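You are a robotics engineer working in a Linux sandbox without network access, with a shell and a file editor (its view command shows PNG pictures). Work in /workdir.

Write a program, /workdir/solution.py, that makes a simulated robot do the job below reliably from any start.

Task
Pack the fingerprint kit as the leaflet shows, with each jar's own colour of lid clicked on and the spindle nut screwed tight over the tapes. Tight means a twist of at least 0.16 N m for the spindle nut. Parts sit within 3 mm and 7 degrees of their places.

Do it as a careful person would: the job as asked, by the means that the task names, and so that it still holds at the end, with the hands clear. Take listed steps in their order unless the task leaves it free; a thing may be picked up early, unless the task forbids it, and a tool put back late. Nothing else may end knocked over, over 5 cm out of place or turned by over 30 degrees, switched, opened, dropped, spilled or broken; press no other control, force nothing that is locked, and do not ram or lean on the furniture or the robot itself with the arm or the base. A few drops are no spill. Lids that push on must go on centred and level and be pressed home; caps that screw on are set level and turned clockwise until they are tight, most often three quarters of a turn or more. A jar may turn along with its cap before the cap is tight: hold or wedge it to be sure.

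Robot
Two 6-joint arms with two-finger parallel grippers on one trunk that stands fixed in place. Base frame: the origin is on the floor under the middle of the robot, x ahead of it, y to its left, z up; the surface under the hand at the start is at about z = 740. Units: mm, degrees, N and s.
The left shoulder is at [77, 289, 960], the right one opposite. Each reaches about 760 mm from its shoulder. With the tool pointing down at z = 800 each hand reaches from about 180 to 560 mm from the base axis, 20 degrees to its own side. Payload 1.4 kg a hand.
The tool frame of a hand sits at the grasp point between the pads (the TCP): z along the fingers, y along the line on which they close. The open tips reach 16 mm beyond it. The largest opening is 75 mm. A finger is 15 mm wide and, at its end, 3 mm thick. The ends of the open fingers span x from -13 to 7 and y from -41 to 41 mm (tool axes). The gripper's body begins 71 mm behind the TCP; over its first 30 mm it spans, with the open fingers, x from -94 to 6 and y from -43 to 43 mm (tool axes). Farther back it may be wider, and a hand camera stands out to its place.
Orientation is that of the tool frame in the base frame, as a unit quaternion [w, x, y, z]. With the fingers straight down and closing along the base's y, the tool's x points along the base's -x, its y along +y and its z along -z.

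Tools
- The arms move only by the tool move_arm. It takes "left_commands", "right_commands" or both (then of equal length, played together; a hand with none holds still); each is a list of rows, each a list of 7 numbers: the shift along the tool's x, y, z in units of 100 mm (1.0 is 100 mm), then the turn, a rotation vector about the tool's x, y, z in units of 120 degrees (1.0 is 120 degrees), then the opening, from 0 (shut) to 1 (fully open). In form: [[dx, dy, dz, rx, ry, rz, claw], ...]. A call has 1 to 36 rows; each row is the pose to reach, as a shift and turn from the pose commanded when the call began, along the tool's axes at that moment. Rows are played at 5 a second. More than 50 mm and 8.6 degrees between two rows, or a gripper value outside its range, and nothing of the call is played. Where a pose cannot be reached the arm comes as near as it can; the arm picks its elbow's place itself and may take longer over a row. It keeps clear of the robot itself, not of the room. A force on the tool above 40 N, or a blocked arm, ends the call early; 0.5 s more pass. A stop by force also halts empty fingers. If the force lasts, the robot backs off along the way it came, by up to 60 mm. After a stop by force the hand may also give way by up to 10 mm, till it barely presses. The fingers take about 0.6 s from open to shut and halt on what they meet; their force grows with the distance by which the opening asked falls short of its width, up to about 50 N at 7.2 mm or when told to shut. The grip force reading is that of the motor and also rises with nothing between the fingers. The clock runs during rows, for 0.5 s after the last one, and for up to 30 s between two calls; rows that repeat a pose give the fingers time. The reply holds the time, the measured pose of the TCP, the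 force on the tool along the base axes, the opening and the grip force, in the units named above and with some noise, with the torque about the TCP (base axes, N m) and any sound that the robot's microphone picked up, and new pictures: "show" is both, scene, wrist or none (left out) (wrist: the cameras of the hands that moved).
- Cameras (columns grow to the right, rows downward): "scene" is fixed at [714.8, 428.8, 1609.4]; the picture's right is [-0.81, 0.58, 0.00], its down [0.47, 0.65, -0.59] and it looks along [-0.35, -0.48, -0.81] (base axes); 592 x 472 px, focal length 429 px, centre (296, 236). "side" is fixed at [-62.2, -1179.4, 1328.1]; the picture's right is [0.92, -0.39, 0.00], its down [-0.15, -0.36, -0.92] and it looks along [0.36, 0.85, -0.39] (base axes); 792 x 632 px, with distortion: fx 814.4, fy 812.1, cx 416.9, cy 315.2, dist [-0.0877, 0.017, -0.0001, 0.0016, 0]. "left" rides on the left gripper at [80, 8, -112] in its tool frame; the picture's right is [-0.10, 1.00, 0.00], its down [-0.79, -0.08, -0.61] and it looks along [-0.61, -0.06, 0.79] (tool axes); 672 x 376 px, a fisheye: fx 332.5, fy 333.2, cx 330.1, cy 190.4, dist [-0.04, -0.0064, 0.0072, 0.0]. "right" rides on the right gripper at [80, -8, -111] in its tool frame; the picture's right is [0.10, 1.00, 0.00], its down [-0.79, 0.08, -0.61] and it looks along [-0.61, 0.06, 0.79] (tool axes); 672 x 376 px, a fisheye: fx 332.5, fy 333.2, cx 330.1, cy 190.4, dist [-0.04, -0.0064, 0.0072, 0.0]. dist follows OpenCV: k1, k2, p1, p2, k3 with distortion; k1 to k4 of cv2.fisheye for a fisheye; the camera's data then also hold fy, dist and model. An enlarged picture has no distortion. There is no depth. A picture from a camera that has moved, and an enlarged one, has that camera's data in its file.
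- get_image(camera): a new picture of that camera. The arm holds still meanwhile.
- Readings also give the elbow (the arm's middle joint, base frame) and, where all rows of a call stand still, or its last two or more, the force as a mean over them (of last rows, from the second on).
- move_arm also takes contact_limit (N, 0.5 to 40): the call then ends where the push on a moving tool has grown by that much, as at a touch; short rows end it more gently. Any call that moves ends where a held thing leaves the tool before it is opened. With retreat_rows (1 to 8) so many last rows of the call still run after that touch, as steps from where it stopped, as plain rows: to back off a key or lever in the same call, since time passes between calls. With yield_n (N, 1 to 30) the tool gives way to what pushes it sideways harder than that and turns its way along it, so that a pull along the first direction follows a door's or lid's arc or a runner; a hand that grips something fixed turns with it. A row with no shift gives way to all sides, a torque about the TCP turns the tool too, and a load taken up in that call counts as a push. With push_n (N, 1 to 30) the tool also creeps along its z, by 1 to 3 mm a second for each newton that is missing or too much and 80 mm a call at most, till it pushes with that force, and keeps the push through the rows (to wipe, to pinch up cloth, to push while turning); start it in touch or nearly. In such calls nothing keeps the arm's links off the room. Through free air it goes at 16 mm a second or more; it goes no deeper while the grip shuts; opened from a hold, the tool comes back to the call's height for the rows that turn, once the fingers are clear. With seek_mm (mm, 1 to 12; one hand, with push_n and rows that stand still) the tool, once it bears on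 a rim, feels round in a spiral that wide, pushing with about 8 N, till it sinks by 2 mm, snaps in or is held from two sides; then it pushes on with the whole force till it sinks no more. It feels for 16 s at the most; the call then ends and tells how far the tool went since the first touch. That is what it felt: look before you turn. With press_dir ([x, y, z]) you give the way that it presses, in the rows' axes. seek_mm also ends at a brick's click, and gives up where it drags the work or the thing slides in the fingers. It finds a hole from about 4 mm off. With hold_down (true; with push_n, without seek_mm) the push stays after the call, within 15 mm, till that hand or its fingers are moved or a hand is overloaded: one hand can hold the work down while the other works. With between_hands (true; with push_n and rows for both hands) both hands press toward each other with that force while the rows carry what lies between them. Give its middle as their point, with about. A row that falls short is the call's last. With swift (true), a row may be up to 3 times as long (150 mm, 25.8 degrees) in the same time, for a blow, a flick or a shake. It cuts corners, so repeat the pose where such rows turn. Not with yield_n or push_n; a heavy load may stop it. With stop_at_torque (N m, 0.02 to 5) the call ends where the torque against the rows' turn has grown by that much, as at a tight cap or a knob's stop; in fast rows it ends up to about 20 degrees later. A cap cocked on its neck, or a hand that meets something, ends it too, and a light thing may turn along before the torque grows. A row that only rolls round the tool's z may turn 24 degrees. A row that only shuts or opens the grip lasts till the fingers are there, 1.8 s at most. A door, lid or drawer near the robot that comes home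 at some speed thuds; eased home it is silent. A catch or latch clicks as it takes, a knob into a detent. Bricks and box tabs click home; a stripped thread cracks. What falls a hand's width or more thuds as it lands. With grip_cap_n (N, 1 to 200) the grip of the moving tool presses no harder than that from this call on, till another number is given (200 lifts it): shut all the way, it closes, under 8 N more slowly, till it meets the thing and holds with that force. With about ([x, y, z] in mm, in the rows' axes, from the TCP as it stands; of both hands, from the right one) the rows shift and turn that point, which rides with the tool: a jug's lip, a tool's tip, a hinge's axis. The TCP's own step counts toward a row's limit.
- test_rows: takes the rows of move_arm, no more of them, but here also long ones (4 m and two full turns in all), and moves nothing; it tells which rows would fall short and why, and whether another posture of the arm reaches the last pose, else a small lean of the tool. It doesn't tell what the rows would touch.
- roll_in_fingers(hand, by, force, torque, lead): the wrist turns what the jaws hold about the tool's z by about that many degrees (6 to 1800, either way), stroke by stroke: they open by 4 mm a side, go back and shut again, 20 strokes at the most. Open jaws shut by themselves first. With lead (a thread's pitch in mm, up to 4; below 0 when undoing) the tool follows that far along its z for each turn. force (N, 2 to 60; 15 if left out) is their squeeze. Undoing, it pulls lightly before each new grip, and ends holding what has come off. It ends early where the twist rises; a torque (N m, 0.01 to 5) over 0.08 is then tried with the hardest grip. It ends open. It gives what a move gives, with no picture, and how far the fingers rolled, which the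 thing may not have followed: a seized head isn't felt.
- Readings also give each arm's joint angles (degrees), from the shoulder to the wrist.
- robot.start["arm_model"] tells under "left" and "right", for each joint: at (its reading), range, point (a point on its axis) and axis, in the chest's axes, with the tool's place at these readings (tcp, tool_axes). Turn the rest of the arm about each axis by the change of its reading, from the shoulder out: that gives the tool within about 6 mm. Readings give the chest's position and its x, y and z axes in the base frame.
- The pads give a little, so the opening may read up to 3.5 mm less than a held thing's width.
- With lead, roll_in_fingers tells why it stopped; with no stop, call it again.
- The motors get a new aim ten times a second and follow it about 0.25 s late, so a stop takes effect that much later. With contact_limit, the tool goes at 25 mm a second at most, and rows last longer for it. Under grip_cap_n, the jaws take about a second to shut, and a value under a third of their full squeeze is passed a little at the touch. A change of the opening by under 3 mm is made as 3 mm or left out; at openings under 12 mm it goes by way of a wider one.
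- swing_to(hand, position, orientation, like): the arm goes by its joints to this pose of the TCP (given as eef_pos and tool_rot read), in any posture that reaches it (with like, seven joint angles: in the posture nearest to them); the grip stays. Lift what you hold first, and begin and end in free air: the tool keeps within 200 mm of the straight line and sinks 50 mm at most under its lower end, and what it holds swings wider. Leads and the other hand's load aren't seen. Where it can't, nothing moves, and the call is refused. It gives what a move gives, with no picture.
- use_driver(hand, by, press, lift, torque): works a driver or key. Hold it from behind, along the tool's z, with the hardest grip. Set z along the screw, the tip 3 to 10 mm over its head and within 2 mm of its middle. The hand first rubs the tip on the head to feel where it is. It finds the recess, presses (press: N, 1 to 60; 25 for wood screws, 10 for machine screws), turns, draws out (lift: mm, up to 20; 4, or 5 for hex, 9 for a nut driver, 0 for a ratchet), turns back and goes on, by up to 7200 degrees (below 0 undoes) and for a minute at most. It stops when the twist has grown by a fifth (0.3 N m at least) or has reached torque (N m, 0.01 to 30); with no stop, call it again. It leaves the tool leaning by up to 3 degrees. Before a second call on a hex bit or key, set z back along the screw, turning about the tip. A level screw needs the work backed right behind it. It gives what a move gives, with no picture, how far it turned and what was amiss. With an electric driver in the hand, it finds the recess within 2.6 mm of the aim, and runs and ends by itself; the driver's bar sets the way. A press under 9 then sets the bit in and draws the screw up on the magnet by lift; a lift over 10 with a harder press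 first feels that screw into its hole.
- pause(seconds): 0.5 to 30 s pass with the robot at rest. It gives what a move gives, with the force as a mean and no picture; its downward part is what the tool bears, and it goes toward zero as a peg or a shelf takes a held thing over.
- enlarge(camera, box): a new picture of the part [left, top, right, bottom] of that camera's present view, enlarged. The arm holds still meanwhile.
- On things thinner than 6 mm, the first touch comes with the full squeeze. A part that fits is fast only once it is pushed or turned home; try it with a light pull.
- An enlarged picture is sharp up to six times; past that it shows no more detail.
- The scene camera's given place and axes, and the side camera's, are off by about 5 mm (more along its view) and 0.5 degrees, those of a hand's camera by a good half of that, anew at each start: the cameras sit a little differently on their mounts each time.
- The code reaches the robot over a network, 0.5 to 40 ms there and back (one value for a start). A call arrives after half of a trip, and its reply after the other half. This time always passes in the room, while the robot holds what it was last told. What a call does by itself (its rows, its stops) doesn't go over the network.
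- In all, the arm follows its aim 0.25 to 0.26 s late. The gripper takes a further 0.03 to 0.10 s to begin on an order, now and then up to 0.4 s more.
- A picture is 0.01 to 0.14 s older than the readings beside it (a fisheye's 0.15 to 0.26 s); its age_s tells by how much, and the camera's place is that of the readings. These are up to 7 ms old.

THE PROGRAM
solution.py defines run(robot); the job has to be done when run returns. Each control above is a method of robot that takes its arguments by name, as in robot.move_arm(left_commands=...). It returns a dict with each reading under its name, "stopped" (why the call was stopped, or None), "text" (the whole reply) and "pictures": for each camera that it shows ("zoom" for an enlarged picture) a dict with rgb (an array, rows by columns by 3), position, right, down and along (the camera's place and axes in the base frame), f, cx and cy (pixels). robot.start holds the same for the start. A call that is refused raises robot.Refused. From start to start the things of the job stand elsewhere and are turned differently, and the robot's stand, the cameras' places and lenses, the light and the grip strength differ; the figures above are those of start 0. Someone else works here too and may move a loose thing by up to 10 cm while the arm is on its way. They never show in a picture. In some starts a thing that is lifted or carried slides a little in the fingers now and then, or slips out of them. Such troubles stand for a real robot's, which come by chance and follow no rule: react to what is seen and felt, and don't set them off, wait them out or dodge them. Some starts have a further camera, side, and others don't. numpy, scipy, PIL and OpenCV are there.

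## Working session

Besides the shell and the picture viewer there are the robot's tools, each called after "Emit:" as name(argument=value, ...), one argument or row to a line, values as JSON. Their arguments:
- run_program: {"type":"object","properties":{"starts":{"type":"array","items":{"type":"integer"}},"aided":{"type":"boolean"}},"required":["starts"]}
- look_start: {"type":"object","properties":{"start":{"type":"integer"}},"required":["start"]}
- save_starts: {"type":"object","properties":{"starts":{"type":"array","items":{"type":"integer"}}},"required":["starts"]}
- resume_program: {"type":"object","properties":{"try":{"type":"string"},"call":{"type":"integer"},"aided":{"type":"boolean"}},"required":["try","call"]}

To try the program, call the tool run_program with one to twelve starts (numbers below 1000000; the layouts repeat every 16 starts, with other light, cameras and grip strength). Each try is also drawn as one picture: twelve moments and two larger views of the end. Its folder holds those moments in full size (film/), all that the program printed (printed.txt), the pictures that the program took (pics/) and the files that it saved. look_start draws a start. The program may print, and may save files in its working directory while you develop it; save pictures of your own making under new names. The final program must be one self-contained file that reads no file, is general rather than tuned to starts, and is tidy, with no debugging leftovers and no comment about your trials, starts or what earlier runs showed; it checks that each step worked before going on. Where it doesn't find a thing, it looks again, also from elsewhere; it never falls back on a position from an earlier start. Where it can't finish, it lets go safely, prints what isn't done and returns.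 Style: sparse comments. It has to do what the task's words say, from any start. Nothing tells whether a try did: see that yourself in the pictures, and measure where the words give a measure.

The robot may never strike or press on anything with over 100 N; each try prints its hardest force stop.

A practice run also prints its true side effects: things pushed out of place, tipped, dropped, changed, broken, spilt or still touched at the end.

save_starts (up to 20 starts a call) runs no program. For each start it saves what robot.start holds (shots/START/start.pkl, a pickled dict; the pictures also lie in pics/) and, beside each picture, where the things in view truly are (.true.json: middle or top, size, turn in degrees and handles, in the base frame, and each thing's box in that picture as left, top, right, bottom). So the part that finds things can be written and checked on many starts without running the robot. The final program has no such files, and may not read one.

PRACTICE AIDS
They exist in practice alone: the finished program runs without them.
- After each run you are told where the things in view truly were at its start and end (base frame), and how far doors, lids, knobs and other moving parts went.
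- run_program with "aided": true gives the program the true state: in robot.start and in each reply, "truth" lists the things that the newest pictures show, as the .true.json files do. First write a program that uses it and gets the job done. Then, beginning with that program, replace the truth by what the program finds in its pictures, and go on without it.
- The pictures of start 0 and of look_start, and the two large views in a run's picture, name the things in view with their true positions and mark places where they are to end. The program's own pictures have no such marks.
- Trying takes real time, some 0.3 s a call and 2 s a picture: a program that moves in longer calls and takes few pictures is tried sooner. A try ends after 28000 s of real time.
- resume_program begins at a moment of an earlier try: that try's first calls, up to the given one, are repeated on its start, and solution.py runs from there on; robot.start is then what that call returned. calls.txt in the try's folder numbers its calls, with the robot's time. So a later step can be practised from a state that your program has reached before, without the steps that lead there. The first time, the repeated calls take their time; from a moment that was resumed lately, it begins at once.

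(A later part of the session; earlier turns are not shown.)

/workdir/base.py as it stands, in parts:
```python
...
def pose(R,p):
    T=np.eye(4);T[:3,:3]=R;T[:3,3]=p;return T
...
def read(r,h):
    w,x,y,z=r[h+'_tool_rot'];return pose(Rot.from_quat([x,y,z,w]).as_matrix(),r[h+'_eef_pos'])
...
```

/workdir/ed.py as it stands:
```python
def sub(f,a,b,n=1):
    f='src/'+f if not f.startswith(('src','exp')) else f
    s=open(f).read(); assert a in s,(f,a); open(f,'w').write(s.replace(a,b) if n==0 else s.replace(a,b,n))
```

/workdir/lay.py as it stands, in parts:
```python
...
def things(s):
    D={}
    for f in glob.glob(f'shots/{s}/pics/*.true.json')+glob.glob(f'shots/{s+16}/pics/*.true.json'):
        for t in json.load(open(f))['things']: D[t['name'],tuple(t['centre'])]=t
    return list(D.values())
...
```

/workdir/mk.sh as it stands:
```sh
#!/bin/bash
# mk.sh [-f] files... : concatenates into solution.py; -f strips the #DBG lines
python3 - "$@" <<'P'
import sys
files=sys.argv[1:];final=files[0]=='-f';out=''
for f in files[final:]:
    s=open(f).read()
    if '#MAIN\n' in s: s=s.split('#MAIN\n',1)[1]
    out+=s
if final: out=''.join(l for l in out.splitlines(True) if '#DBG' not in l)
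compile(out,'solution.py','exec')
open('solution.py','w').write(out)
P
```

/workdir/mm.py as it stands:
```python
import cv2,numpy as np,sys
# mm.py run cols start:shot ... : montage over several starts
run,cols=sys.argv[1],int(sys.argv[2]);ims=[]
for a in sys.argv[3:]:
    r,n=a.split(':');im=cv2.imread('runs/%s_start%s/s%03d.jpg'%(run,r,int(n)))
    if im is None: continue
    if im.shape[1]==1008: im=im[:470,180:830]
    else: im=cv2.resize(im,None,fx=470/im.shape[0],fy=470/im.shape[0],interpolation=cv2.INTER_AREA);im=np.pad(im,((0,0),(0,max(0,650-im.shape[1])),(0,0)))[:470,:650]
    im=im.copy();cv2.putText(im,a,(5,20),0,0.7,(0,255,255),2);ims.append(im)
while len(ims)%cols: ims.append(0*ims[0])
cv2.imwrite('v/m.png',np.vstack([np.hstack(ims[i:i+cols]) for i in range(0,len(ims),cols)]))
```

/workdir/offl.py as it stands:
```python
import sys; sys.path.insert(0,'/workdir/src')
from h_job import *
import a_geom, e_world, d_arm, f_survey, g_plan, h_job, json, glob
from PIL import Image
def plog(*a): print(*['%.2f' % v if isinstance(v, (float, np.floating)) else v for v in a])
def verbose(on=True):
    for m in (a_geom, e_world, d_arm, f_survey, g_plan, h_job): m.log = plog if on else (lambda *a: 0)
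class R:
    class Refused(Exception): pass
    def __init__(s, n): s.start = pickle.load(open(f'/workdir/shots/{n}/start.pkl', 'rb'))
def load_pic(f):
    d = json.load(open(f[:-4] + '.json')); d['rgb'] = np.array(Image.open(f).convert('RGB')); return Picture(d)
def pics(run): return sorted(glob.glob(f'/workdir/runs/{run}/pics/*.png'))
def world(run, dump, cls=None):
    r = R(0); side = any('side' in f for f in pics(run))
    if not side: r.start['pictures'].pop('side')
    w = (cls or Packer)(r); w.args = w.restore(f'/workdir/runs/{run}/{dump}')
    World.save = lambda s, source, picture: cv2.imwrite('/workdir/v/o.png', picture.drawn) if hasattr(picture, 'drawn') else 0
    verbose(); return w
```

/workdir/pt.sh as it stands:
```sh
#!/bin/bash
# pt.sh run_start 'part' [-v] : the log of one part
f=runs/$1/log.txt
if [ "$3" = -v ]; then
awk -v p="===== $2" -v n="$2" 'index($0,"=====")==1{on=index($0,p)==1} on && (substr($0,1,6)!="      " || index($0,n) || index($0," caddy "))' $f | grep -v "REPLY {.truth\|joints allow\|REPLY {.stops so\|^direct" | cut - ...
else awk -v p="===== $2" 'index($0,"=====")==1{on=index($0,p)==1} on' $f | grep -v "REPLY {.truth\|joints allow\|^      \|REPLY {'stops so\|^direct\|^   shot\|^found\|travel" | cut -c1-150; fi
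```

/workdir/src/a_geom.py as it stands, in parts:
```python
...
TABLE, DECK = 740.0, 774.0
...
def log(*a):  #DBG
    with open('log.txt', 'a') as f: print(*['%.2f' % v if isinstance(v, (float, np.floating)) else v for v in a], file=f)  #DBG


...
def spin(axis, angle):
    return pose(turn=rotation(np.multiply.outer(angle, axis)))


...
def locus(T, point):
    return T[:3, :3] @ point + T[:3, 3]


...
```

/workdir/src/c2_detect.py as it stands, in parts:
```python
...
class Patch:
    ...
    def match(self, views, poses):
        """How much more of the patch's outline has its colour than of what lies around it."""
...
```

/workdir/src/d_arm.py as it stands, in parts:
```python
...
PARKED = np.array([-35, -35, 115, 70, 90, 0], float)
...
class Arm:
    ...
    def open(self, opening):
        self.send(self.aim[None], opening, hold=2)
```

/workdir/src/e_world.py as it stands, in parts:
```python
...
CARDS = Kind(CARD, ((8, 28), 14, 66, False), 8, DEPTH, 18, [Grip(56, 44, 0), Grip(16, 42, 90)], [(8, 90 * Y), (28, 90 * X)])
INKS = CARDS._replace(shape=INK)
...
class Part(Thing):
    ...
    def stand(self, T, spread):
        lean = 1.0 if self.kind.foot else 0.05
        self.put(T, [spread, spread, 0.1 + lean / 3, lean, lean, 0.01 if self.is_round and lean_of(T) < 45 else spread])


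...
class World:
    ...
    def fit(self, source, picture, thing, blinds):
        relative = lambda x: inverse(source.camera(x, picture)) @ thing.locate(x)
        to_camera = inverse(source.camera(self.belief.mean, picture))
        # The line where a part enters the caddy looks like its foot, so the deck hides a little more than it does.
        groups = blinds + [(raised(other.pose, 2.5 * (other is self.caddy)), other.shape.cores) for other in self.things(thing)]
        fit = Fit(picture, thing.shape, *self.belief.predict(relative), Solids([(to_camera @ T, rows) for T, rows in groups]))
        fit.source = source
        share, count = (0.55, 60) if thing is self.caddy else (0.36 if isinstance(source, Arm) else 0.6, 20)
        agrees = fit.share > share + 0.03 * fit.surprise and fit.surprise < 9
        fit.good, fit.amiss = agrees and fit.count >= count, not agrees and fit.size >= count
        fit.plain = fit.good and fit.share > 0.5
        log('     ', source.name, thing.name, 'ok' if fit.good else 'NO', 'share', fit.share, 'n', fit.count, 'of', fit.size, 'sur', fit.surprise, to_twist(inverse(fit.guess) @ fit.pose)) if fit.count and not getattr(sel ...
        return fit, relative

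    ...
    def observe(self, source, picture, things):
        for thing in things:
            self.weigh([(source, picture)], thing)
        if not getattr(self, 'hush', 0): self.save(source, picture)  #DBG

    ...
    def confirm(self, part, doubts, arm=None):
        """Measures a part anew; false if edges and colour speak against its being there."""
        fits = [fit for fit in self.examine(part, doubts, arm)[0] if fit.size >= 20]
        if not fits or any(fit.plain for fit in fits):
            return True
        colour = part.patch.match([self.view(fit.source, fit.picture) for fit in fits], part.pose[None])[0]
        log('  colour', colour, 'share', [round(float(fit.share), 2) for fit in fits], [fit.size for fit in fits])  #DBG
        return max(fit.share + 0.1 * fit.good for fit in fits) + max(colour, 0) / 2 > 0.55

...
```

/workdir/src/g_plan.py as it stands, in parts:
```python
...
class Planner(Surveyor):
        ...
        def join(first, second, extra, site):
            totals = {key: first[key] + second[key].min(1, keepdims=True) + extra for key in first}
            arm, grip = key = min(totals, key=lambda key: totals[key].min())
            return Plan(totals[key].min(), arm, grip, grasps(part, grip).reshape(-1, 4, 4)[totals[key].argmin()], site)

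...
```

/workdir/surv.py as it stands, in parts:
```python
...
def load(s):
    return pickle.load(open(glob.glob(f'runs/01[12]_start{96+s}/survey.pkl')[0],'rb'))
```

Emit:
save_starts(
  starts=[213,214,215,216,217,218,219,220,221,222,223,224],
)

```text
shots/213: start.pkl, pics/000_scene.true.json, pics/000_right.true.json, pics/000_left.true.json, pics/000_side.true.json
shots/214: start.pkl, pics/000_scene.true.json, pics/000_right.true.json, pics/000_left.true.json, pics/000_side.true.json
shots/215: start.pkl, pics/000_scene.true.json, pics/000_right.true.json, pics/000_left.true.json, pics/000_side.true.json
shots/216: start.pkl, pics/000_scene.true.json, pics/000_right.true.json, pics/000_left.true.json, pics/000_side.true.json
shots/217: start.pkl, pics/000_scene.true.json, pics/000_right.true.json, pics/000_left.true.json, pics/000_side.true.json
shots/218: start.pkl, pics/000_scene.true.json, pics/000_right.true.json, pics/000_left.true.json, pics/000_side.true.json
shots/219: start.pkl, pics/000_scene.true.json, pics/000_right.true.json, pics/000_left.true.json, pics/000_side.true.json
shots/220: start.pkl, pics/000_scene.true.json, pics/000_right.true.json, pics/000_left.true.json, pics/000_side.true.json
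shots/221: start.pkl, pics/000_scene.true.json, pics/000_right.true.json, pics/000_left.true.json, pics/000_side.true.json
shots/222: start.pkl, pics/000_scene.true.json, pics/000_right.true.json, pics/000_left.true.json, pics/000_side.true.json
shots/223: start.pkl, pics/000_scene.true.json, pics/000_right.true.json, pics/000_left.true.json, pics/000_side.true.json
shots/224: start.pkl, pics/000_scene.true.json, pics/000_right.true.json, pics/000_left.true.json, pics/000_side.true.json
```

```bash
cd /workdir && head -c 600 shots/223/pics/000_scene.true.json; echo; cat > t79.py <<'E'
from offl import *
import re,os
def setup(s):
    run='076_start%d'%s
    d=sorted(glob.glob(f'runs/{run}/d*.pkl'))[0].split('/')[-1]
    w=world(run,d); verbose(False)
    for a in w.arms: a.q=np.array(PARKED,float); a.load=None
    L=open(f'runs/{run}/log.txt').read().split('\n'); j=next(i for i,l in enumerate(L) if l.startswith('plan'))
    for l in L[:j]:
        m=re.match(r'found (.*) [\d.]+ \[(.*?)\] (-?[\d.]+) next',l)
        if m:
            p=w.parts[m[1]]; xy=np.array(m[2].split(),float); p.done=False
            yaw=float(m[3])
            T=pose([*xy,TABLE+p.kind.foot])@spin(Z,yaw)
            if p.kind in(CARDS,INKS): T=pose(T[:3,3],w.racks[1].pose[:3,:3])
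            p.stand(T,3)
    names=[f for f in sorted(pics(run),key=lambda f:int(f.split('/')[-1].split('_')[0])) if '/000_' not in f]
    k=next(i for i,f in enumerate(names) if 'left' in f or 'right' in f)
    shots=[]
    for f in names[:k]:
        p=load_pic(f); shots.append(p)
    starts={c.name:load_pic(f'runs/{run}/pics/000_{c.name}.png') for c in w.cameras}
    shots=[(min(w.cameras,key=lambda c:norm(starts[c.name].nominal[:3,3]-p.nominal[:3,3])),p) for p in shots]
    truth={}
    for f in glob.glob(f'shots/{s}/pics/*.true.json'):
        j=json.load(open(f)); j=j if isinstance(j,list) else j.get('things',j)
        for t in j: truth[t['name'],tuple(t.get('centre') or t.get('top'))]=t
    return w,shots,list(truth.values())
def errors(w,truth):
    C=np.array([(t.get('centre') or t.get('top'))[:2] for t in truth if not any(k in t['name'] for k in('rack','caddy','stand','block','table'))]); cad=np.array(next(t['centre'] for t in truth if 'caddy' in t['name'])[:2])
    E=[]
    for p in w.parts.values():
        e=locus(p.pose,p.middle)[:2]-C; E.append(e[norm(e,axis=1).argmin()])
    E=np.array(E); ok=norm(E,axis=1)<30
    return np.where(ok,norm(E-np.median(E[ok],0),axis=1),np.nan)
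if __name__=='__main__':
    out={}
    for s in range(213,225):
        for mode in('colour','now','rev','zooms'):
            w,shots,truth=setup(s); n=len(w.cameras); w.hush=True
            for sh in dict(colour=[],now=shots,rev=shots[::-1],zooms=shots[n:])[mode]: w.observe(*sh,w.things(w.leaflet))
            e=errors(w,truth); out.setdefault(mode,[]).append(e); print(s,mode.ljust(6),' '.join('%4.1f'%v for v in e),flush=True)
    for m,e in out.items():
        e=np.array(e); e=e[np.isfinite(e)]; print(m,np.median(e),(e>3).sum(),(e>5).sum(),(e>8).sum(),len(e))
E
time timeout 560 python3 t79.py
```

```text
{"time_s": 0.0, "things": [{"name": "kit caddy", "centre": [385.0, -62.0, 788.0], "size": [340.0, 160.0, 96.0], "yaw": -90.0, "tilt": 0, "foot_top_z": [740.0, 836.0], "box": [254, 238, 312, 303]}, {"name": "powder jar", "centre": [355.0, 224.0, 763.0], "size": [42.0, 42.0, 46.0], "yaw": -68.0, "tilt": 0, "foot_top_z": [740.0, 786.0], "box": [258, 218, 269, 233]}, {"name": "powder jar", "centre": [220.0, 146.0, 763.0], "size": [42.0, 42.0, 46.0], "yaw": 151.0, "tilt": 0, "foot_top_z": [740.0, 786.0], "box": [224, 231, 236, 247]}, {"name": "powder jar", "centre": [659.0, 82.0, 763.0], "size": [4
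213 colour  1.9  0.9  0.7  0.4  2.0  nan  2.4  1.7  2.8  0.5  1.3  nan  0.1  4.1  0.9  3.2  1.3
213 now     0.1  0.8  0.2  0.0  0.6  nan  0.7  1.2  0.5  0.4  0.2  nan  1.3  1.0  0.9  0.5  0.6
213 rev     0.0  0.8  0.3  0.0  0.7  nan  0.9  1.4  0.6  0.5  0.3  nan  0.8  1.2  0.7  0.5  0.5
213 zooms   0.2  0.8  0.2  0.0  0.7  nan  1.0  1.2  1.9  0.5  0.2  nan  0.8  1.2  0.7  0.5  0.7
214 colour  2.4  0.5  2.6  0.3  0.8  nan  0.8  3.3  1.4  1.0  2.0  nan  1.5  1.4  0.5  0.5  1.2
214 now     1.0  0.4  0.8  1.1  0.6  nan  0.2  0.4  0.6  0.4  0.2  nan  0.7  0.7  0.5  1.0  0.7
214 rev     1.3  2.3  0.8  0.9  0.7  nan  0.6 12.6  0.7  0.3  0.5  nan  0.6  0.7  0.5  1.2  0.7
214 zooms   1.1  0.3  0.7  0.9  0.5  nan  0.4  1.4  0.5  0.5  0.2  nan  0.7  0.5  0.5  0.9  0.7
215 colour  0.8  0.8  2.6  1.4  0.8  nan  2.5  2.2  2.2  2.5  2.5  nan  2.4  3.8  1.7  0.3  1.2
215 now     1.4  0.4  1.6  0.9  1.2  nan  0.7  0.6  0.4  0.6  0.2  nan  1.2  0.7  0.2  0.9  1.6
215 rev     1.1  0.5  0.9  0.7  1.0  nan  0.9  0.8  0.6  0.5  0.3  nan  1.4  0.9  0.4  0.8  0.6
215 zooms   1.1  0.3  1.2  0.6  0.9  nan  1.0  0.9  0.6  0.5  0.3  nan  1.3  1.0  0.3  1.0  0.8
216 colour  0.0  4.5  0.4  2.4  1.7  nan  2.1  3.7  2.8  6.8  5.0  nan  3.2  5.3  1.6  2.2  2.7
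216 now     1.8  1.0  2.3  0.4  2.5  nan  3.9  3.8  3.3  1.9  3.9  nan  4.3  4.2  0.0  0.2  1.9
216 rev     1.8  0.8  1.7  0.1  2.6  nan  3.8  3.8  3.3  1.9  3.9  nan  4.2  4.3  0.0  0.2  1.6
216 zooms   1.7  1.0  1.6  0.4  2.4  nan  3.9  3.9  3.4  1.9  3.8  nan  4.2  4.2  0.0  0.3  1.5
217 colour  4.1  1.5  1.6  1.6  0.7  nan  2.3  0.4  0.5  4.8  1.3  nan  0.4  0.5  1.2  0.6  0.1
217 now     0.6  1.0  0.5  1.1  0.1  nan  0.1  0.4  0.2  0.2  0.6  nan  0.5  0.4  0.7  0.9  2.4
217 rev     0.6  1.3  0.6  1.1  0.2  nan  0.1  0.4  0.2  0.2  0.7  nan  0.6  0.4  0.8  1.0  2.1
217 zooms   0.6  1.0  0.5  1.0  0.2  nan  0.1  0.5  0.3  0.3  0.7  nan  0.7  0.4  0.7  0.9  0.7
218 colour  3.2  0.9  4.2  2.5  0.5  nan  1.1  1.2  0.8  3.0  3.2  nan  1.6  1.0  0.4  1.4  1.2
218 now     1.1  1.0  1.2  1.3  0.2  nan  0.8  0.0  0.7  1.5  1.6  nan  0.5  0.8  0.2  1.2  0.3
218 rev     1.1  1.3  1.1  1.3  0.1  nan  0.8  0.1  0.7  1.5  1.7  nan  0.6  0.8  0.2  1.2  0.3
218 zooms   3.0  0.9  1.1  1.2  0.2  nan  0.7  0.1  0.6  1.4  1.5  nan  0.5  0.8  0.3  1.3  0.3
219 colour  1.9  0.3  0.6  1.8  1.8  nan  1.7  1.8  2.8  1.8  2.0  nan  2.4  3.4  1.8  1.1  1.0
219 now     1.2  1.1  1.6  1.5  1.8  nan  1.1  1.1  1.5  0.8  1.6  nan  1.0  0.9  0.9  0.2  1.0
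219 rev     1.1  1.3  1.6  1.6  1.9  nan  1.1  1.1  1.5  0.7  1.4  nan  1.0  0.8  1.5  0.4  1.5
219 zooms   1.2  1.2  1.7  1.7  1.9  nan  1.0  1.2  1.3  0.8  1.5  nan  1.0  0.8  1.3  0.3  1.9
220 colour  2.1  2.1  1.0  1.5  1.5  nan  2.5  0.2  2.1  0.6  0.8  nan  1.2  1.3  0.0  0.0  1.4
220 now     1.3  1.4  1.5  0.2  0.9  nan  0.4  0.5  0.5  0.8  0.3  nan  0.5  0.4  1.1  0.8  0.8
220 rev     0.9  1.4  1.2  0.1  0.8  nan  0.4  0.5  0.4  0.8  0.4  nan  0.5  0.3  1.1  0.5  0.7
220 zooms   1.0  1.2  1.1  0.2  0.8  nan  0.5  0.4  0.6  0.9  0.3  nan  0.6  0.5  1.0  0.4  0.9
221 colour  0.3  0.5  1.2  0.3  0.5  nan  3.9  2.5  0.2  6.0  3.2  nan  1.4  3.1  1.7  2.7  1.2
221 now     0.4  1.1  0.3  1.7  0.9  nan  1.3  1.3  1.0  0.9  1.0  nan  1.0  0.6  1.1  0.5  0.6
221 rev     0.8  0.5  0.6  1.6  1.0  nan  1.0  1.1  0.8  0.8  0.9  nan  0.8  0.4  1.2  0.6  0.6
221 zooms   0.6  0.6  0.5  1.6  1.0  nan  1.5  1.1  1.1  0.9  1.1  nan  1.0  0.4  1.2  0.5  0.6
222 colour  3.2  1.9  0.8  2.5  1.1  nan  0.9  2.8  1.9  0.7  2.9  nan  0.9  1.5  0.0  1.0  1.1
222 now     0.1  0.7  1.1  0.8  0.5  nan  0.2  0.9  0.7  0.9  1.0  nan  0.6  0.6  0.8  0.9  1.2
222 rev     0.3  0.8  1.1  0.8  0.5  nan  0.2  0.9  0.6  0.8  1.0  nan  0.6  0.6  0.8  0.8  0.5
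222 zooms   0.1  0.8  1.1  0.8  0.4  nan  0.3  1.1  0.6  0.9  1.0  nan  0.6  0.7  0.8  0.8  2.0
223 colour  1.9  2.3  0.5  1.2  1.7  nan  1.5  1.4  1.5  1.4  5.6  nan  1.4  2.0  2.9  2.2  2.5
223 now     0.4  2.2  1.1  0.2  0.7  nan  1.1  2.0 15.5  1.1  1.4  nan  2.1  1.7  1.2  0.5  0.9
223 rev     0.4  2.0  0.7  0.0  0.7  nan  0.8  1.8  1.1  1.1  1.3  nan  1.9  1.6  1.5  0.5  0.9
223 zooms   1.2  2.6  0.8  0.8  1.4  nan  0.0  1.1  0.6  0.3  0.6  nan  1.1  0.9  1.4  1.2  1.2
224 colour  0.0  1.3  2.2  2.4  1.8  nan  2.3  6.4  4.3  5.5  7.6  nan  4.0  4.8  1.6  0.9  1.2
224 now     1.3  1.9  2.6  2.3  1.2  nan  3.4  3.3  2.9  3.7  4.3  nan  3.0  1.8  1.2  2.1  2.4
224 rev     1.2  2.1  2.3  1.6  1.1  nan  3.5  3.4  3.0  3.8  4.3  nan  3.1  1.8  0.9  2.1  1.7
224 zooms   1.2  1.9  2.4  2.3  1.1  nan  3.5  3.4  3.0  3.9  4.4  nan  3.1  1.8  0.9  2.1  2.1
colour 1.5857783384020776 29 7 0 180
now 0.889799155576714 12 1 1 180
rev 0.8178182194847292 12 1 1 180
zooms 0.8999764372506487 13 0 0 180
real	1m56.444s
user	3m36.854s
sys	0m0.430s
```

```bash
cd /workdir && cat > t80.py <<'E'
import glob,re,numpy as np
for d in sorted(glob.glob('runs/0[5-7][0-9]_start*')):
    r=d[5:8]
    if r not in('053','055','057','069','076'): continue
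    try: L=open(d+'/log.txt').read().split('\n')
    except: continue
    on=False;cur=[];part=''
    for l in L:
        if l.startswith('====='): part=' '.join(l.split()[1:-1])
        if l.startswith(('plan','strokes')): on=True;cur=[]
        if on and l.startswith('  colour'): cur.append(l.strip())
        if on and 'DOUBT' in l and '+' in l and part in l:
            v=np.array(l[l.rindex('[')+1:-1].split(),float)
            if np.hypot(*v[:2])>6: cur.append('D%.0f'%np.hypot(*v[:2])+l[l.index('share')+5:l.index('merit')])
        if on and l.startswith(('  gripped','FAILURE')):
            on=False
            if cur: print(d[5:],part,'|',' ; '.join(cur),'|',l.strip().replace(part,'')[:40])
E
python3 t80.py | cut -c1-210
```

```text
053_start166 spindle nut | D24 [0.11 0.19 0.  ] [0.7 1.  0. ]  | gripped 34.30
053_start168 black jar | colour -0.07 share [0.17, 0.16, 0.07] [135, 156, 57] | FAILURE  it is not where it was seen
053_start170 red lid | colour -0.07 share [0.1, 0.16] [69, 76] | FAILURE  it is not where it was seen
053_start173 ink box | D13 [0.18 0.84 0.06] [0.95 0.92 1.  ]  | gripped 54.70
053_start174 loupe | colour -0.07 share [0.1, 0.12, 0.17] [138, 114, 139] | FAILURE  it is not where it was seen
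055_start177 loupe | colour -0.11 share [0.0, 0.02, 0.03] [136, 127, 119] | FAILURE  it is not where it was seen
055_start182 black jar | colour -0.09 share [0.16, 0.04] [76, 155] | FAILURE  it is not where it was seen
055_start184 black cards | D12 [0.01 0.   0.45] [0.93 0.   1.  ]  | gripped 55.40
055_start184 ink box | D12 [0.35 0.5  0.27] [0.94 0.72 0.99]  | gripped 54.80
055_start184 inner brush | D11 [0.39 0.51 0.26] [0.33 0.84 0.84]  | gripped 22.80
055_start185 outer brush | D7 [0.24 0.43 0.38] [0.76 0.81 0.79]  | gripped 22.40
055_start189 ink box | colour 0.62 share [0.13, 0.11, 0.24] [95, 70, 75] ; colour 0.64 share [0.13, 0.08, 0.23] [95, 64, 65] | FAILURE  it is not where it was seen
057_start188 black cards | D11 [0.44 0.39 0.  ] [0.95 0.93 0.  ]  | gripped 55.60
057_start188 ink box | D10 [0.66 0.64 0.  ] [0.96 1.   0.  ]  | gripped 54.80
057_start190 black cards | D8 [0.17 0.24 0.  ] [0.53 0.2  0.  ]  | FAILURE  the hand does not get to its pl
057_start190 black cards | D7 [0.17 0.07 0.34] [0.61 0.3  0.63]  | gripped 65.50
057_start190 black cards | D7 [0.19 0.25 0.  ] [0.53 0.2  0.14]  ; colour 0.54 share [0.28, 0.24] [120, 109] | gripped 65.50
057_start190 black cards | D11 [0.27 0.41 0.  ] [0.65 0.23 0.  ]  | gripped 0.00
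057_start190 black cards | colour 0.28 share [0.33, 0.48] [120, 120] ; D12 [0.38 0.54 0.  ] [0.47 0.28 0.  ]  ; colour 0.28 share [0.47, 0.28] [120, 120] | gripped 0.00
057_start190 black cards | colour 0.57 share [0.43, 0.25] [120, 111] | gripped 16.00
057_start193 outer brush | D11 [0.29 0.47 0.41] [0.73 0.91 0.  ]  | gripped 22.70
057_start195 ink box | D16 [0.06 0.65 0.07] [0.94 0.82 0.99]  | gripped 54.70
069_start144 white jar | D7 [0.35 0.43 0.31] [0.76 0.64 0.87]  | gripped 40.90
076_start216 black jar | colour -0.05 share [0.19, 0.07, 0.06] [165, 159, 159] | FAILURE  it is not where it was seen
076_start218 loupe | colour -0.05 share [0.06, 0.08, 0.07] [137, 121, 74] | FAILURE  it is not where it was seen
076_start220 lower tape | colour -0.15 share [0.17, 0.15, 0.15] [152, 139, 144] | FAILURE  it is not where it was seen
076_start222 white lid | colour -0.10 share [0.1, 0.04] [73, 71] | FAILURE  it is not where it was seen
076_start223 ink box | D29 [0.2  0.18 0.42] [0.49 0.72 0.35]  ; colour -0.12 share [0.5] [95] | gripped 0.00
076_start224 black cards | colour 0.53 share [0.33, 0.43, 0.28] [88, 68, 76] | gripped 55.10
```

```bash
cd /workdir && ./pt.sh 076_start224 'black cards' -v | sed -n 14,60p; python3 mm.py 076 3 224:83 224:84 224:85; cat > t81.py <<'E'
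import glob,re,numpy as np
for d in sorted(glob.glob('runs/0[5-7][0-9]_start*')):
    r=d[5:8]
    if r not in('053','055','057','069','076'): continue
    try: L=open(d+'/log.txt').read().split('\n')
    except: continue
    for i,l in enumerate(L):
        if l.startswith('  colour') and (L[i+1].startswith('  seated') or 'did not stay' in L[i+1]):
            hand=any(re.match(r'\s+(left|right) ',x) for x in L[i-8:i])
            print(d[5:],'hand' if hand else '    ',l.strip(),'|',L[i+1].strip()[:60])
        if 'does not sit right' in l: print(d[5:],'SIT',L[i-1].strip()[:70], [x.strip()[:110] for x in L[i-8:i] if 'DOUBT' in x])
E
python3 t81.py | cut -c1-230
```

```text
  gripped 55.60
      right caddy ok share 0.80 n 77 of 94 sur 1.09 [ 0.36  0.17  0.21  0.04  0.02 -0.06]
      right black cards ok share 1.00 n 64 of 64 sur 0.85 [ 0.33 -0.1   0.24 -0.14 -0.24 -0.49]
   shot 80 t 390.70
  in hand [ 0.23 -0.1   0.95 -0.14 -0.21 -0.47] 55.60
  bring 5.46 [29.12 52.76 64.96 48.48 92.91 21.45]
  travel right [487.31 -65.64 859.91] via 0.00 0.00 913.46 800.00 1.13 [0.63 0.8  0.72]
      right caddy ok share 0.86 n 157 of 193 sur 2.59 [ 0.99 -0.93 -0.69 -0.14 -0.07 -0.15]
      right black cards ok share 0.95 n 61 of 64 sur 0.61 [ 0.01  0.04  0.11  0.11  0.04 -0.09]
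   shot 81 t 397.70
  align [-4.31  2.35 46.01] 0.75 +- [0.29 0.1  0.33 0.16 0.17 0.19] force [3.1 0.8 1.8] cams 1
    lower [ 0.37  0.66 -0.41] dq [-0.72  0.55  1.85 -2.78  0.    0.  ] err [-0.01 -0.26  0.39 -0.2   0.05 -0.15]
      right caddy ok share 0.81 n 153 of 189 sur 4.82 [-0.45  1.07  0.73  0.06 -0.05  0.13]
    DOUBT caddy right share [0.81] [0.76] merit 9.51 15.08 [-0.53  1.05  0.9  -0.04 -0.07  0.13]
      right black cards ok share 0.88 n 56 of 64 sur 0.56 [ 0.11 -0.   -0.02  0.02 -0.15  0.03]
   shot 82 t 399.40
  align [ 0.88 -0.58 33.49] 0.66 +- [0.27 0.09 0.32 0.15 0.19 0.18] force [-0.6  0.5  1.3] cams 1
    lower [-0.93  0.05 -0.34] dq [ 0.66 -0.37  2.31 -2.37  0.64  0.  ] err [ 0.04 -0.16  0.12 -0.21  0.2  -0.04]
  crept 7 24.66 [ 0.64  0.76 15.99] force 0.60
  crept 9 15.99 [0.46 0.58 1.73] force 2.60
      right caddy ok share 0.86 n 175 of 217 sur 1.74 [ 0.46  0.87  0.21  0.11 -0.1   0.01]
      right black cards ok share 0.77 n 66 of 86 sur 4.61 [-1.65  0.24  0.27  0.64 -2.46 -0.22]
    DOUBT black cards right share [0.77] [0.49] merit 5.08 6.34 [-0.11 -0.51 20.03  0.13 -0.61  0.07]
      scene caddy ok share 0.92 n 320 of 347 sur 1.10 [ 0.06  0.05  0.07  0.01  0.01 -0.01]
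      side caddy NO share 0.97 n 39 of 40 sur 0.84 [ 0.01  0.01 -0.02 -0.    0.01  0.  ]
      right black cards ok share 0.77 n 66 of 86 sur 4.66 [-1.67  0.25  0.28  0.63 -2.49 -0.19]
      scene black cards NO share 0.35 n 11 of 31 sur 4.36 [ 1.1  -0.25  0.86 -0.34 -0.32  0.92]
    DOUBT black cards right+scene+side share [0.77 0.35 0.  ] [0.49 0.79 0.  ] merit -5.11 19.20 [-0.11 -0.49 20.07  0.12 -0.65  0.1 ]
   shot 83 t 409.50
   shot 84 t 409.50
   shot 85 t 409.50
  seated black cards [ 1.02  0.66 19.3 ] 0.76 caddy [382.72 -34.58 774.21]
FAILURE black cards it does not sit right 
      scene caddy ok share 0.83 n 445 of 538 sur 0.10 [-0.  0. -0. -0. -0. -0.]
      scene caddy ok share 0.83 n 445 of 538 sur 0.10 [-0.  0. -0. -0. -0. -0.]
   shot 86 t 420.70
      side caddy ok share 0.98 n 121 of 123 sur 0.38 [ 0.01 -0.02 -0.03 -0.   -0.   -0.  ]
   shot 87 t 420.70
      scene caddy ok share 0.86 n 462 of 538 sur 0.07 [-0.  0. -0. -0.  0. -0.]
   shot 88 t 420.70
      scene caddy ok share 0.90 n 482 of 538 sur 0.13 [ 0.    0.01  0.01  0.    0.   -0.  ]
   shot 89 t 420.70
      side caddy ok share 1.00 n 123 of 123 sur 0.24 [ 0.01 -0.02 -0.03 -0.    0.   -0.  ]
   shot 90 t 420.70
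      side caddy ok share 1.00 n 120 of 121 sur 0.45 [-0.    0.    0.01  0.    0.    0.  ]
   shot 91 t 420.70
      left caddy ok share 0.80 n 374 of 489 sur 1.60 [ 1.37  0.73 -0.3   0.1  -0.16  0.05]
053_start168      colour -0.24 share [0.95] [20] | seated wand [ 0.2  -0.46 -0.01] 0.23 caddy [319.62 -46.31 77
053_start170      colour 0.35 share [0.51, 0.48] [80, 51] | seated upper tape [0.03 0.21 0.33] 0.34 caddy [420.95 102.7 
053_start170      colour 0.20 share [0.72] [104] | seated loupe [0.09 0.43 0.17] 0.18 caddy [420.89 102.85 774.
053_start172      colour 0.44 share [0.59, 0.28] [80, 81] | seated upper tape [-0.21  0.79  0.09] 0.18 caddy [ 497.62 -1
053_start173      colour 0.31 share [0.37, 0.28] [82, 82] | FAILURE upper tape it did not stay in its place
053_start173 hand colour 0.31 share [0.0, 0.0] [20, 22] | FAILURE upper tape it did not stay where it was put
053_start176 SIT seated outer brush [-2.58  1.84  0.16] 2.77 caddy [383.53 -35.21 774.0 ['DOUBT outer brush left+scene+side share [0.29 0.58 0.  ] [0.7  0.77 0.  ] merit -8.05 27.53 [-0.61  1.09 -0.06']
055_start182 SIT seated inner brush [ 3.54 -1.97  0.18] 2.63 caddy [379.67 -18.75 774.0 ['DOUBT inner brush left+scene+side share [0.49 0.4  0.22] [0.69 0.73 0.85] merit -22.38 42.97 [ 0.43  1.3   0.0']
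055_start184      colour -0.08 share [0.76] [25] | seated wand [-1.18 -0.24  0.18] 0.28 caddy [315.84 -45.56 77
057_start190 SIT seated black cards [-4.71 -0.62 12.99] 0.99 caddy [404.48 -65.52 774.1 ['DOUBT black cards right+scene+side share [0.53 0.6  0.  ] [0.77 0.58 0.  ] merit 7.28 20.35 [ 4.8   0.06 13.  ']
057_start190      colour 0.43 share [0.36, 0.33] [58, 66] | seated black cards [ 0.52 -0.45  0.11] 0.90 caddy [404.35 -6
057_start192 SIT seated black cards [-0.81 -0.91 20.51] 0.09 caddy [384.54 -35.07 774.2 ['DOUBT black cards right+scene+side share [0.62 0.24 0.28] [0.69 0.96 0.33] merit -31.40 37.92 [ 1.06  0.92 20.']
057_start198      colour 0.46 share [0.62] [60] | seated ink box [ 0.22 -0.44  0.62] 0.32 caddy [376.46 -18.11
076_start216      colour -0.08 share [0.56] [66] | seated white cards [-0.4   0.47  0.25] 0.25 caddy [319.87 -4
076_start216      colour -0.02 share [0.43] [51] | FAILURE ink box it did not stay in its place
076_start216      colour 0.30 share [0.39, 0.25] [90, 104] | FAILURE torch it did not stay in its place
076_start216      colour -0.08 share [0.27] [31] | FAILURE loupe it did not stay in its place
076_start216      colour -0.08 share [0.5] [66] | FAILURE white cards it did not stay in its place
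076_start216      colour 0.07 share [0.6] [58] | seated black cards [0.52 0.45 0.46] 0.26 caddy [320.99 -44.2
076_start216      colour 0.07 share [0.47] [58] | FAILURE black cards it did not stay in its place
076_start221      colour 0.48 share [0.29, 0.26] [90, 106] | FAILURE torch it did not stay in its place
076_start224 SIT seated black cards [ 1.02  0.66 19.3 ] 0.76 caddy [382.72 -34.58 774.2 ['DOUBT black cards right+scene+side share [0.77 0.35 0.  ] [0.49 0.79 0.  ] merit -5.11 19.20 [-0.11 -0.49 20.0']
```

View /workdir/v/m.png

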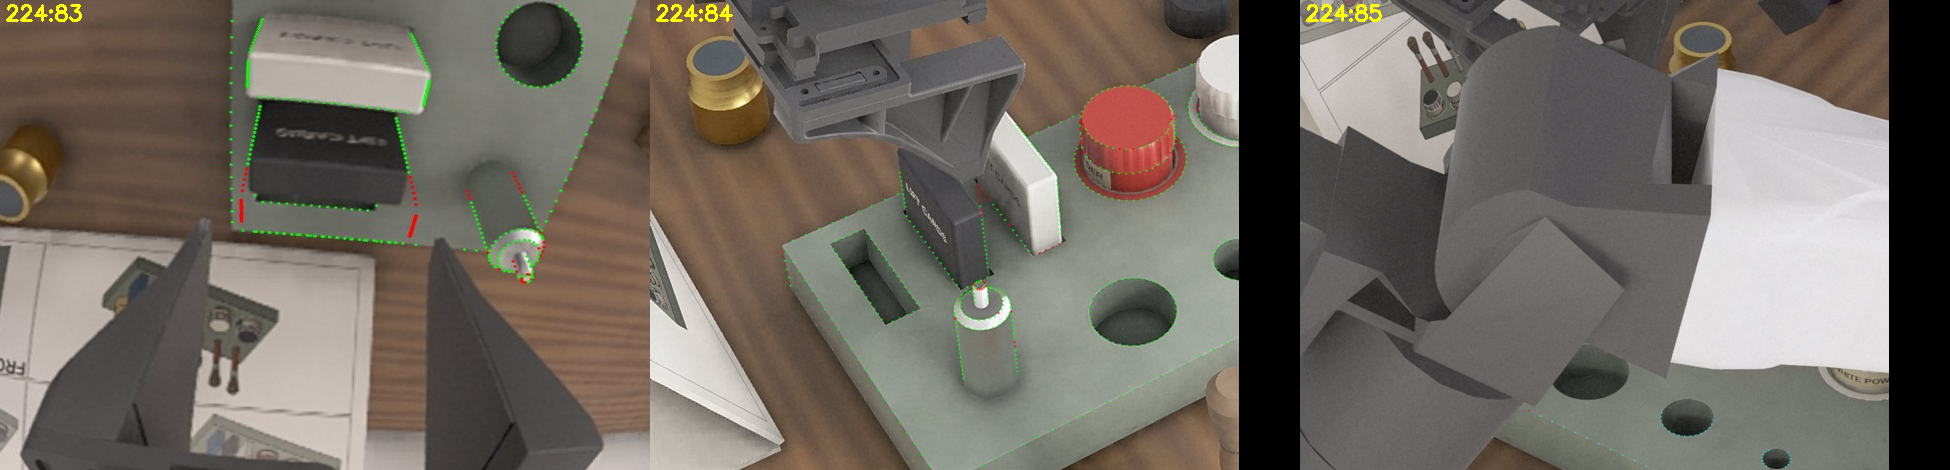

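```bash
cd /workdir && python3 - <<'E'
from ed import sub
sub('e_world.py','''        agrees = fit.share > share + 0.03 * fit.surprise and fit.surprise < 9
''','''        agrees = fit.share > share + 0.03 * fit.surprise and fit.surprise < 9
        if source in self.cameras and isinstance(thing, Part) and not thing.parent:
            agrees = agrees and norm((fit.pose - fit.guess)[:3, 3]) < 6.5  # from afar, one edge passes for the next
''')
sub('e_world.py','max(colour, 0) / 2 > 0.55','colour / 2 > 0.55')
E
sed -i "s/for mode in('colour','now','rev','zooms')/for mode in('now',)/" t79.py && python3 t79.py; ./mk.sh -f src/[a-h]*.py && python3 lint.py; wc -l solution.py
```

```text
213 now     0.1  0.8  0.2  0.0  0.6  nan  0.7  1.2  0.5  0.4  0.2  nan  1.3  1.0  0.9  0.5  0.6
214 now     1.0  0.4  0.8  1.1  0.6  nan  0.2  0.4  0.6  0.4  0.2  nan  0.7  0.7  0.5  1.0  0.7
215 now     1.4  0.4  1.6  0.9  1.2  nan  0.7  0.6  0.4  0.6  0.2  nan  1.2  0.7  0.2  0.9  1.6
216 now     1.8  1.0  2.3  0.4  2.5  nan  3.9  3.8  3.3  1.9  3.9  nan  4.3  4.2  0.0  0.2  1.9
217 now     0.6  1.0  0.5  1.1  0.1  nan  0.1  0.4  0.2  0.2  0.6  nan  0.5  0.4  0.7  0.9  2.4
218 now     1.1  1.0  1.2  1.3  0.2  nan  0.8  0.0  0.7  1.5  1.6  nan  0.5  0.8  0.2  1.2  0.3
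219 now     1.2  1.1  1.6  1.5  1.8  nan  1.1  1.1  1.5  0.8  1.6  nan  1.0  0.9  0.9  0.2  1.0
220 now     1.3  1.4  1.5  0.2  0.9  nan  0.4  0.5  0.5  0.8  0.3  nan  0.5  0.4  1.1  0.8  0.8
221 now     0.4  1.1  0.3  1.7  0.9  nan  1.3  1.3  1.0  0.9  1.0  nan  1.0  0.6  1.1  0.5  0.6
222 now     0.1  0.7  1.1  0.8  0.5  nan  0.2  0.9  0.7  0.9  1.0  nan  0.6  0.6  0.8  0.9  1.2
223 now     0.4  1.9  1.0  0.1  0.6  nan  0.9  1.9  1.3  1.0  1.3  nan  2.0  1.6  1.3  0.4  1.0
224 now     1.3  1.9  2.6  2.3  1.2  nan  3.4  3.3  2.9  3.7  4.3  nan  3.0  1.8  1.2  2.1  2.4
now 0.8937094902423743 11 0 0 180
unused: {'run': [1864], 'WOOD': [553]}
camera 574 {'x', 'picture'}
camera 763 {'picture'}
find_fallen 1246 {'score'}
undefined: set()
[]
1875 solution.py
```

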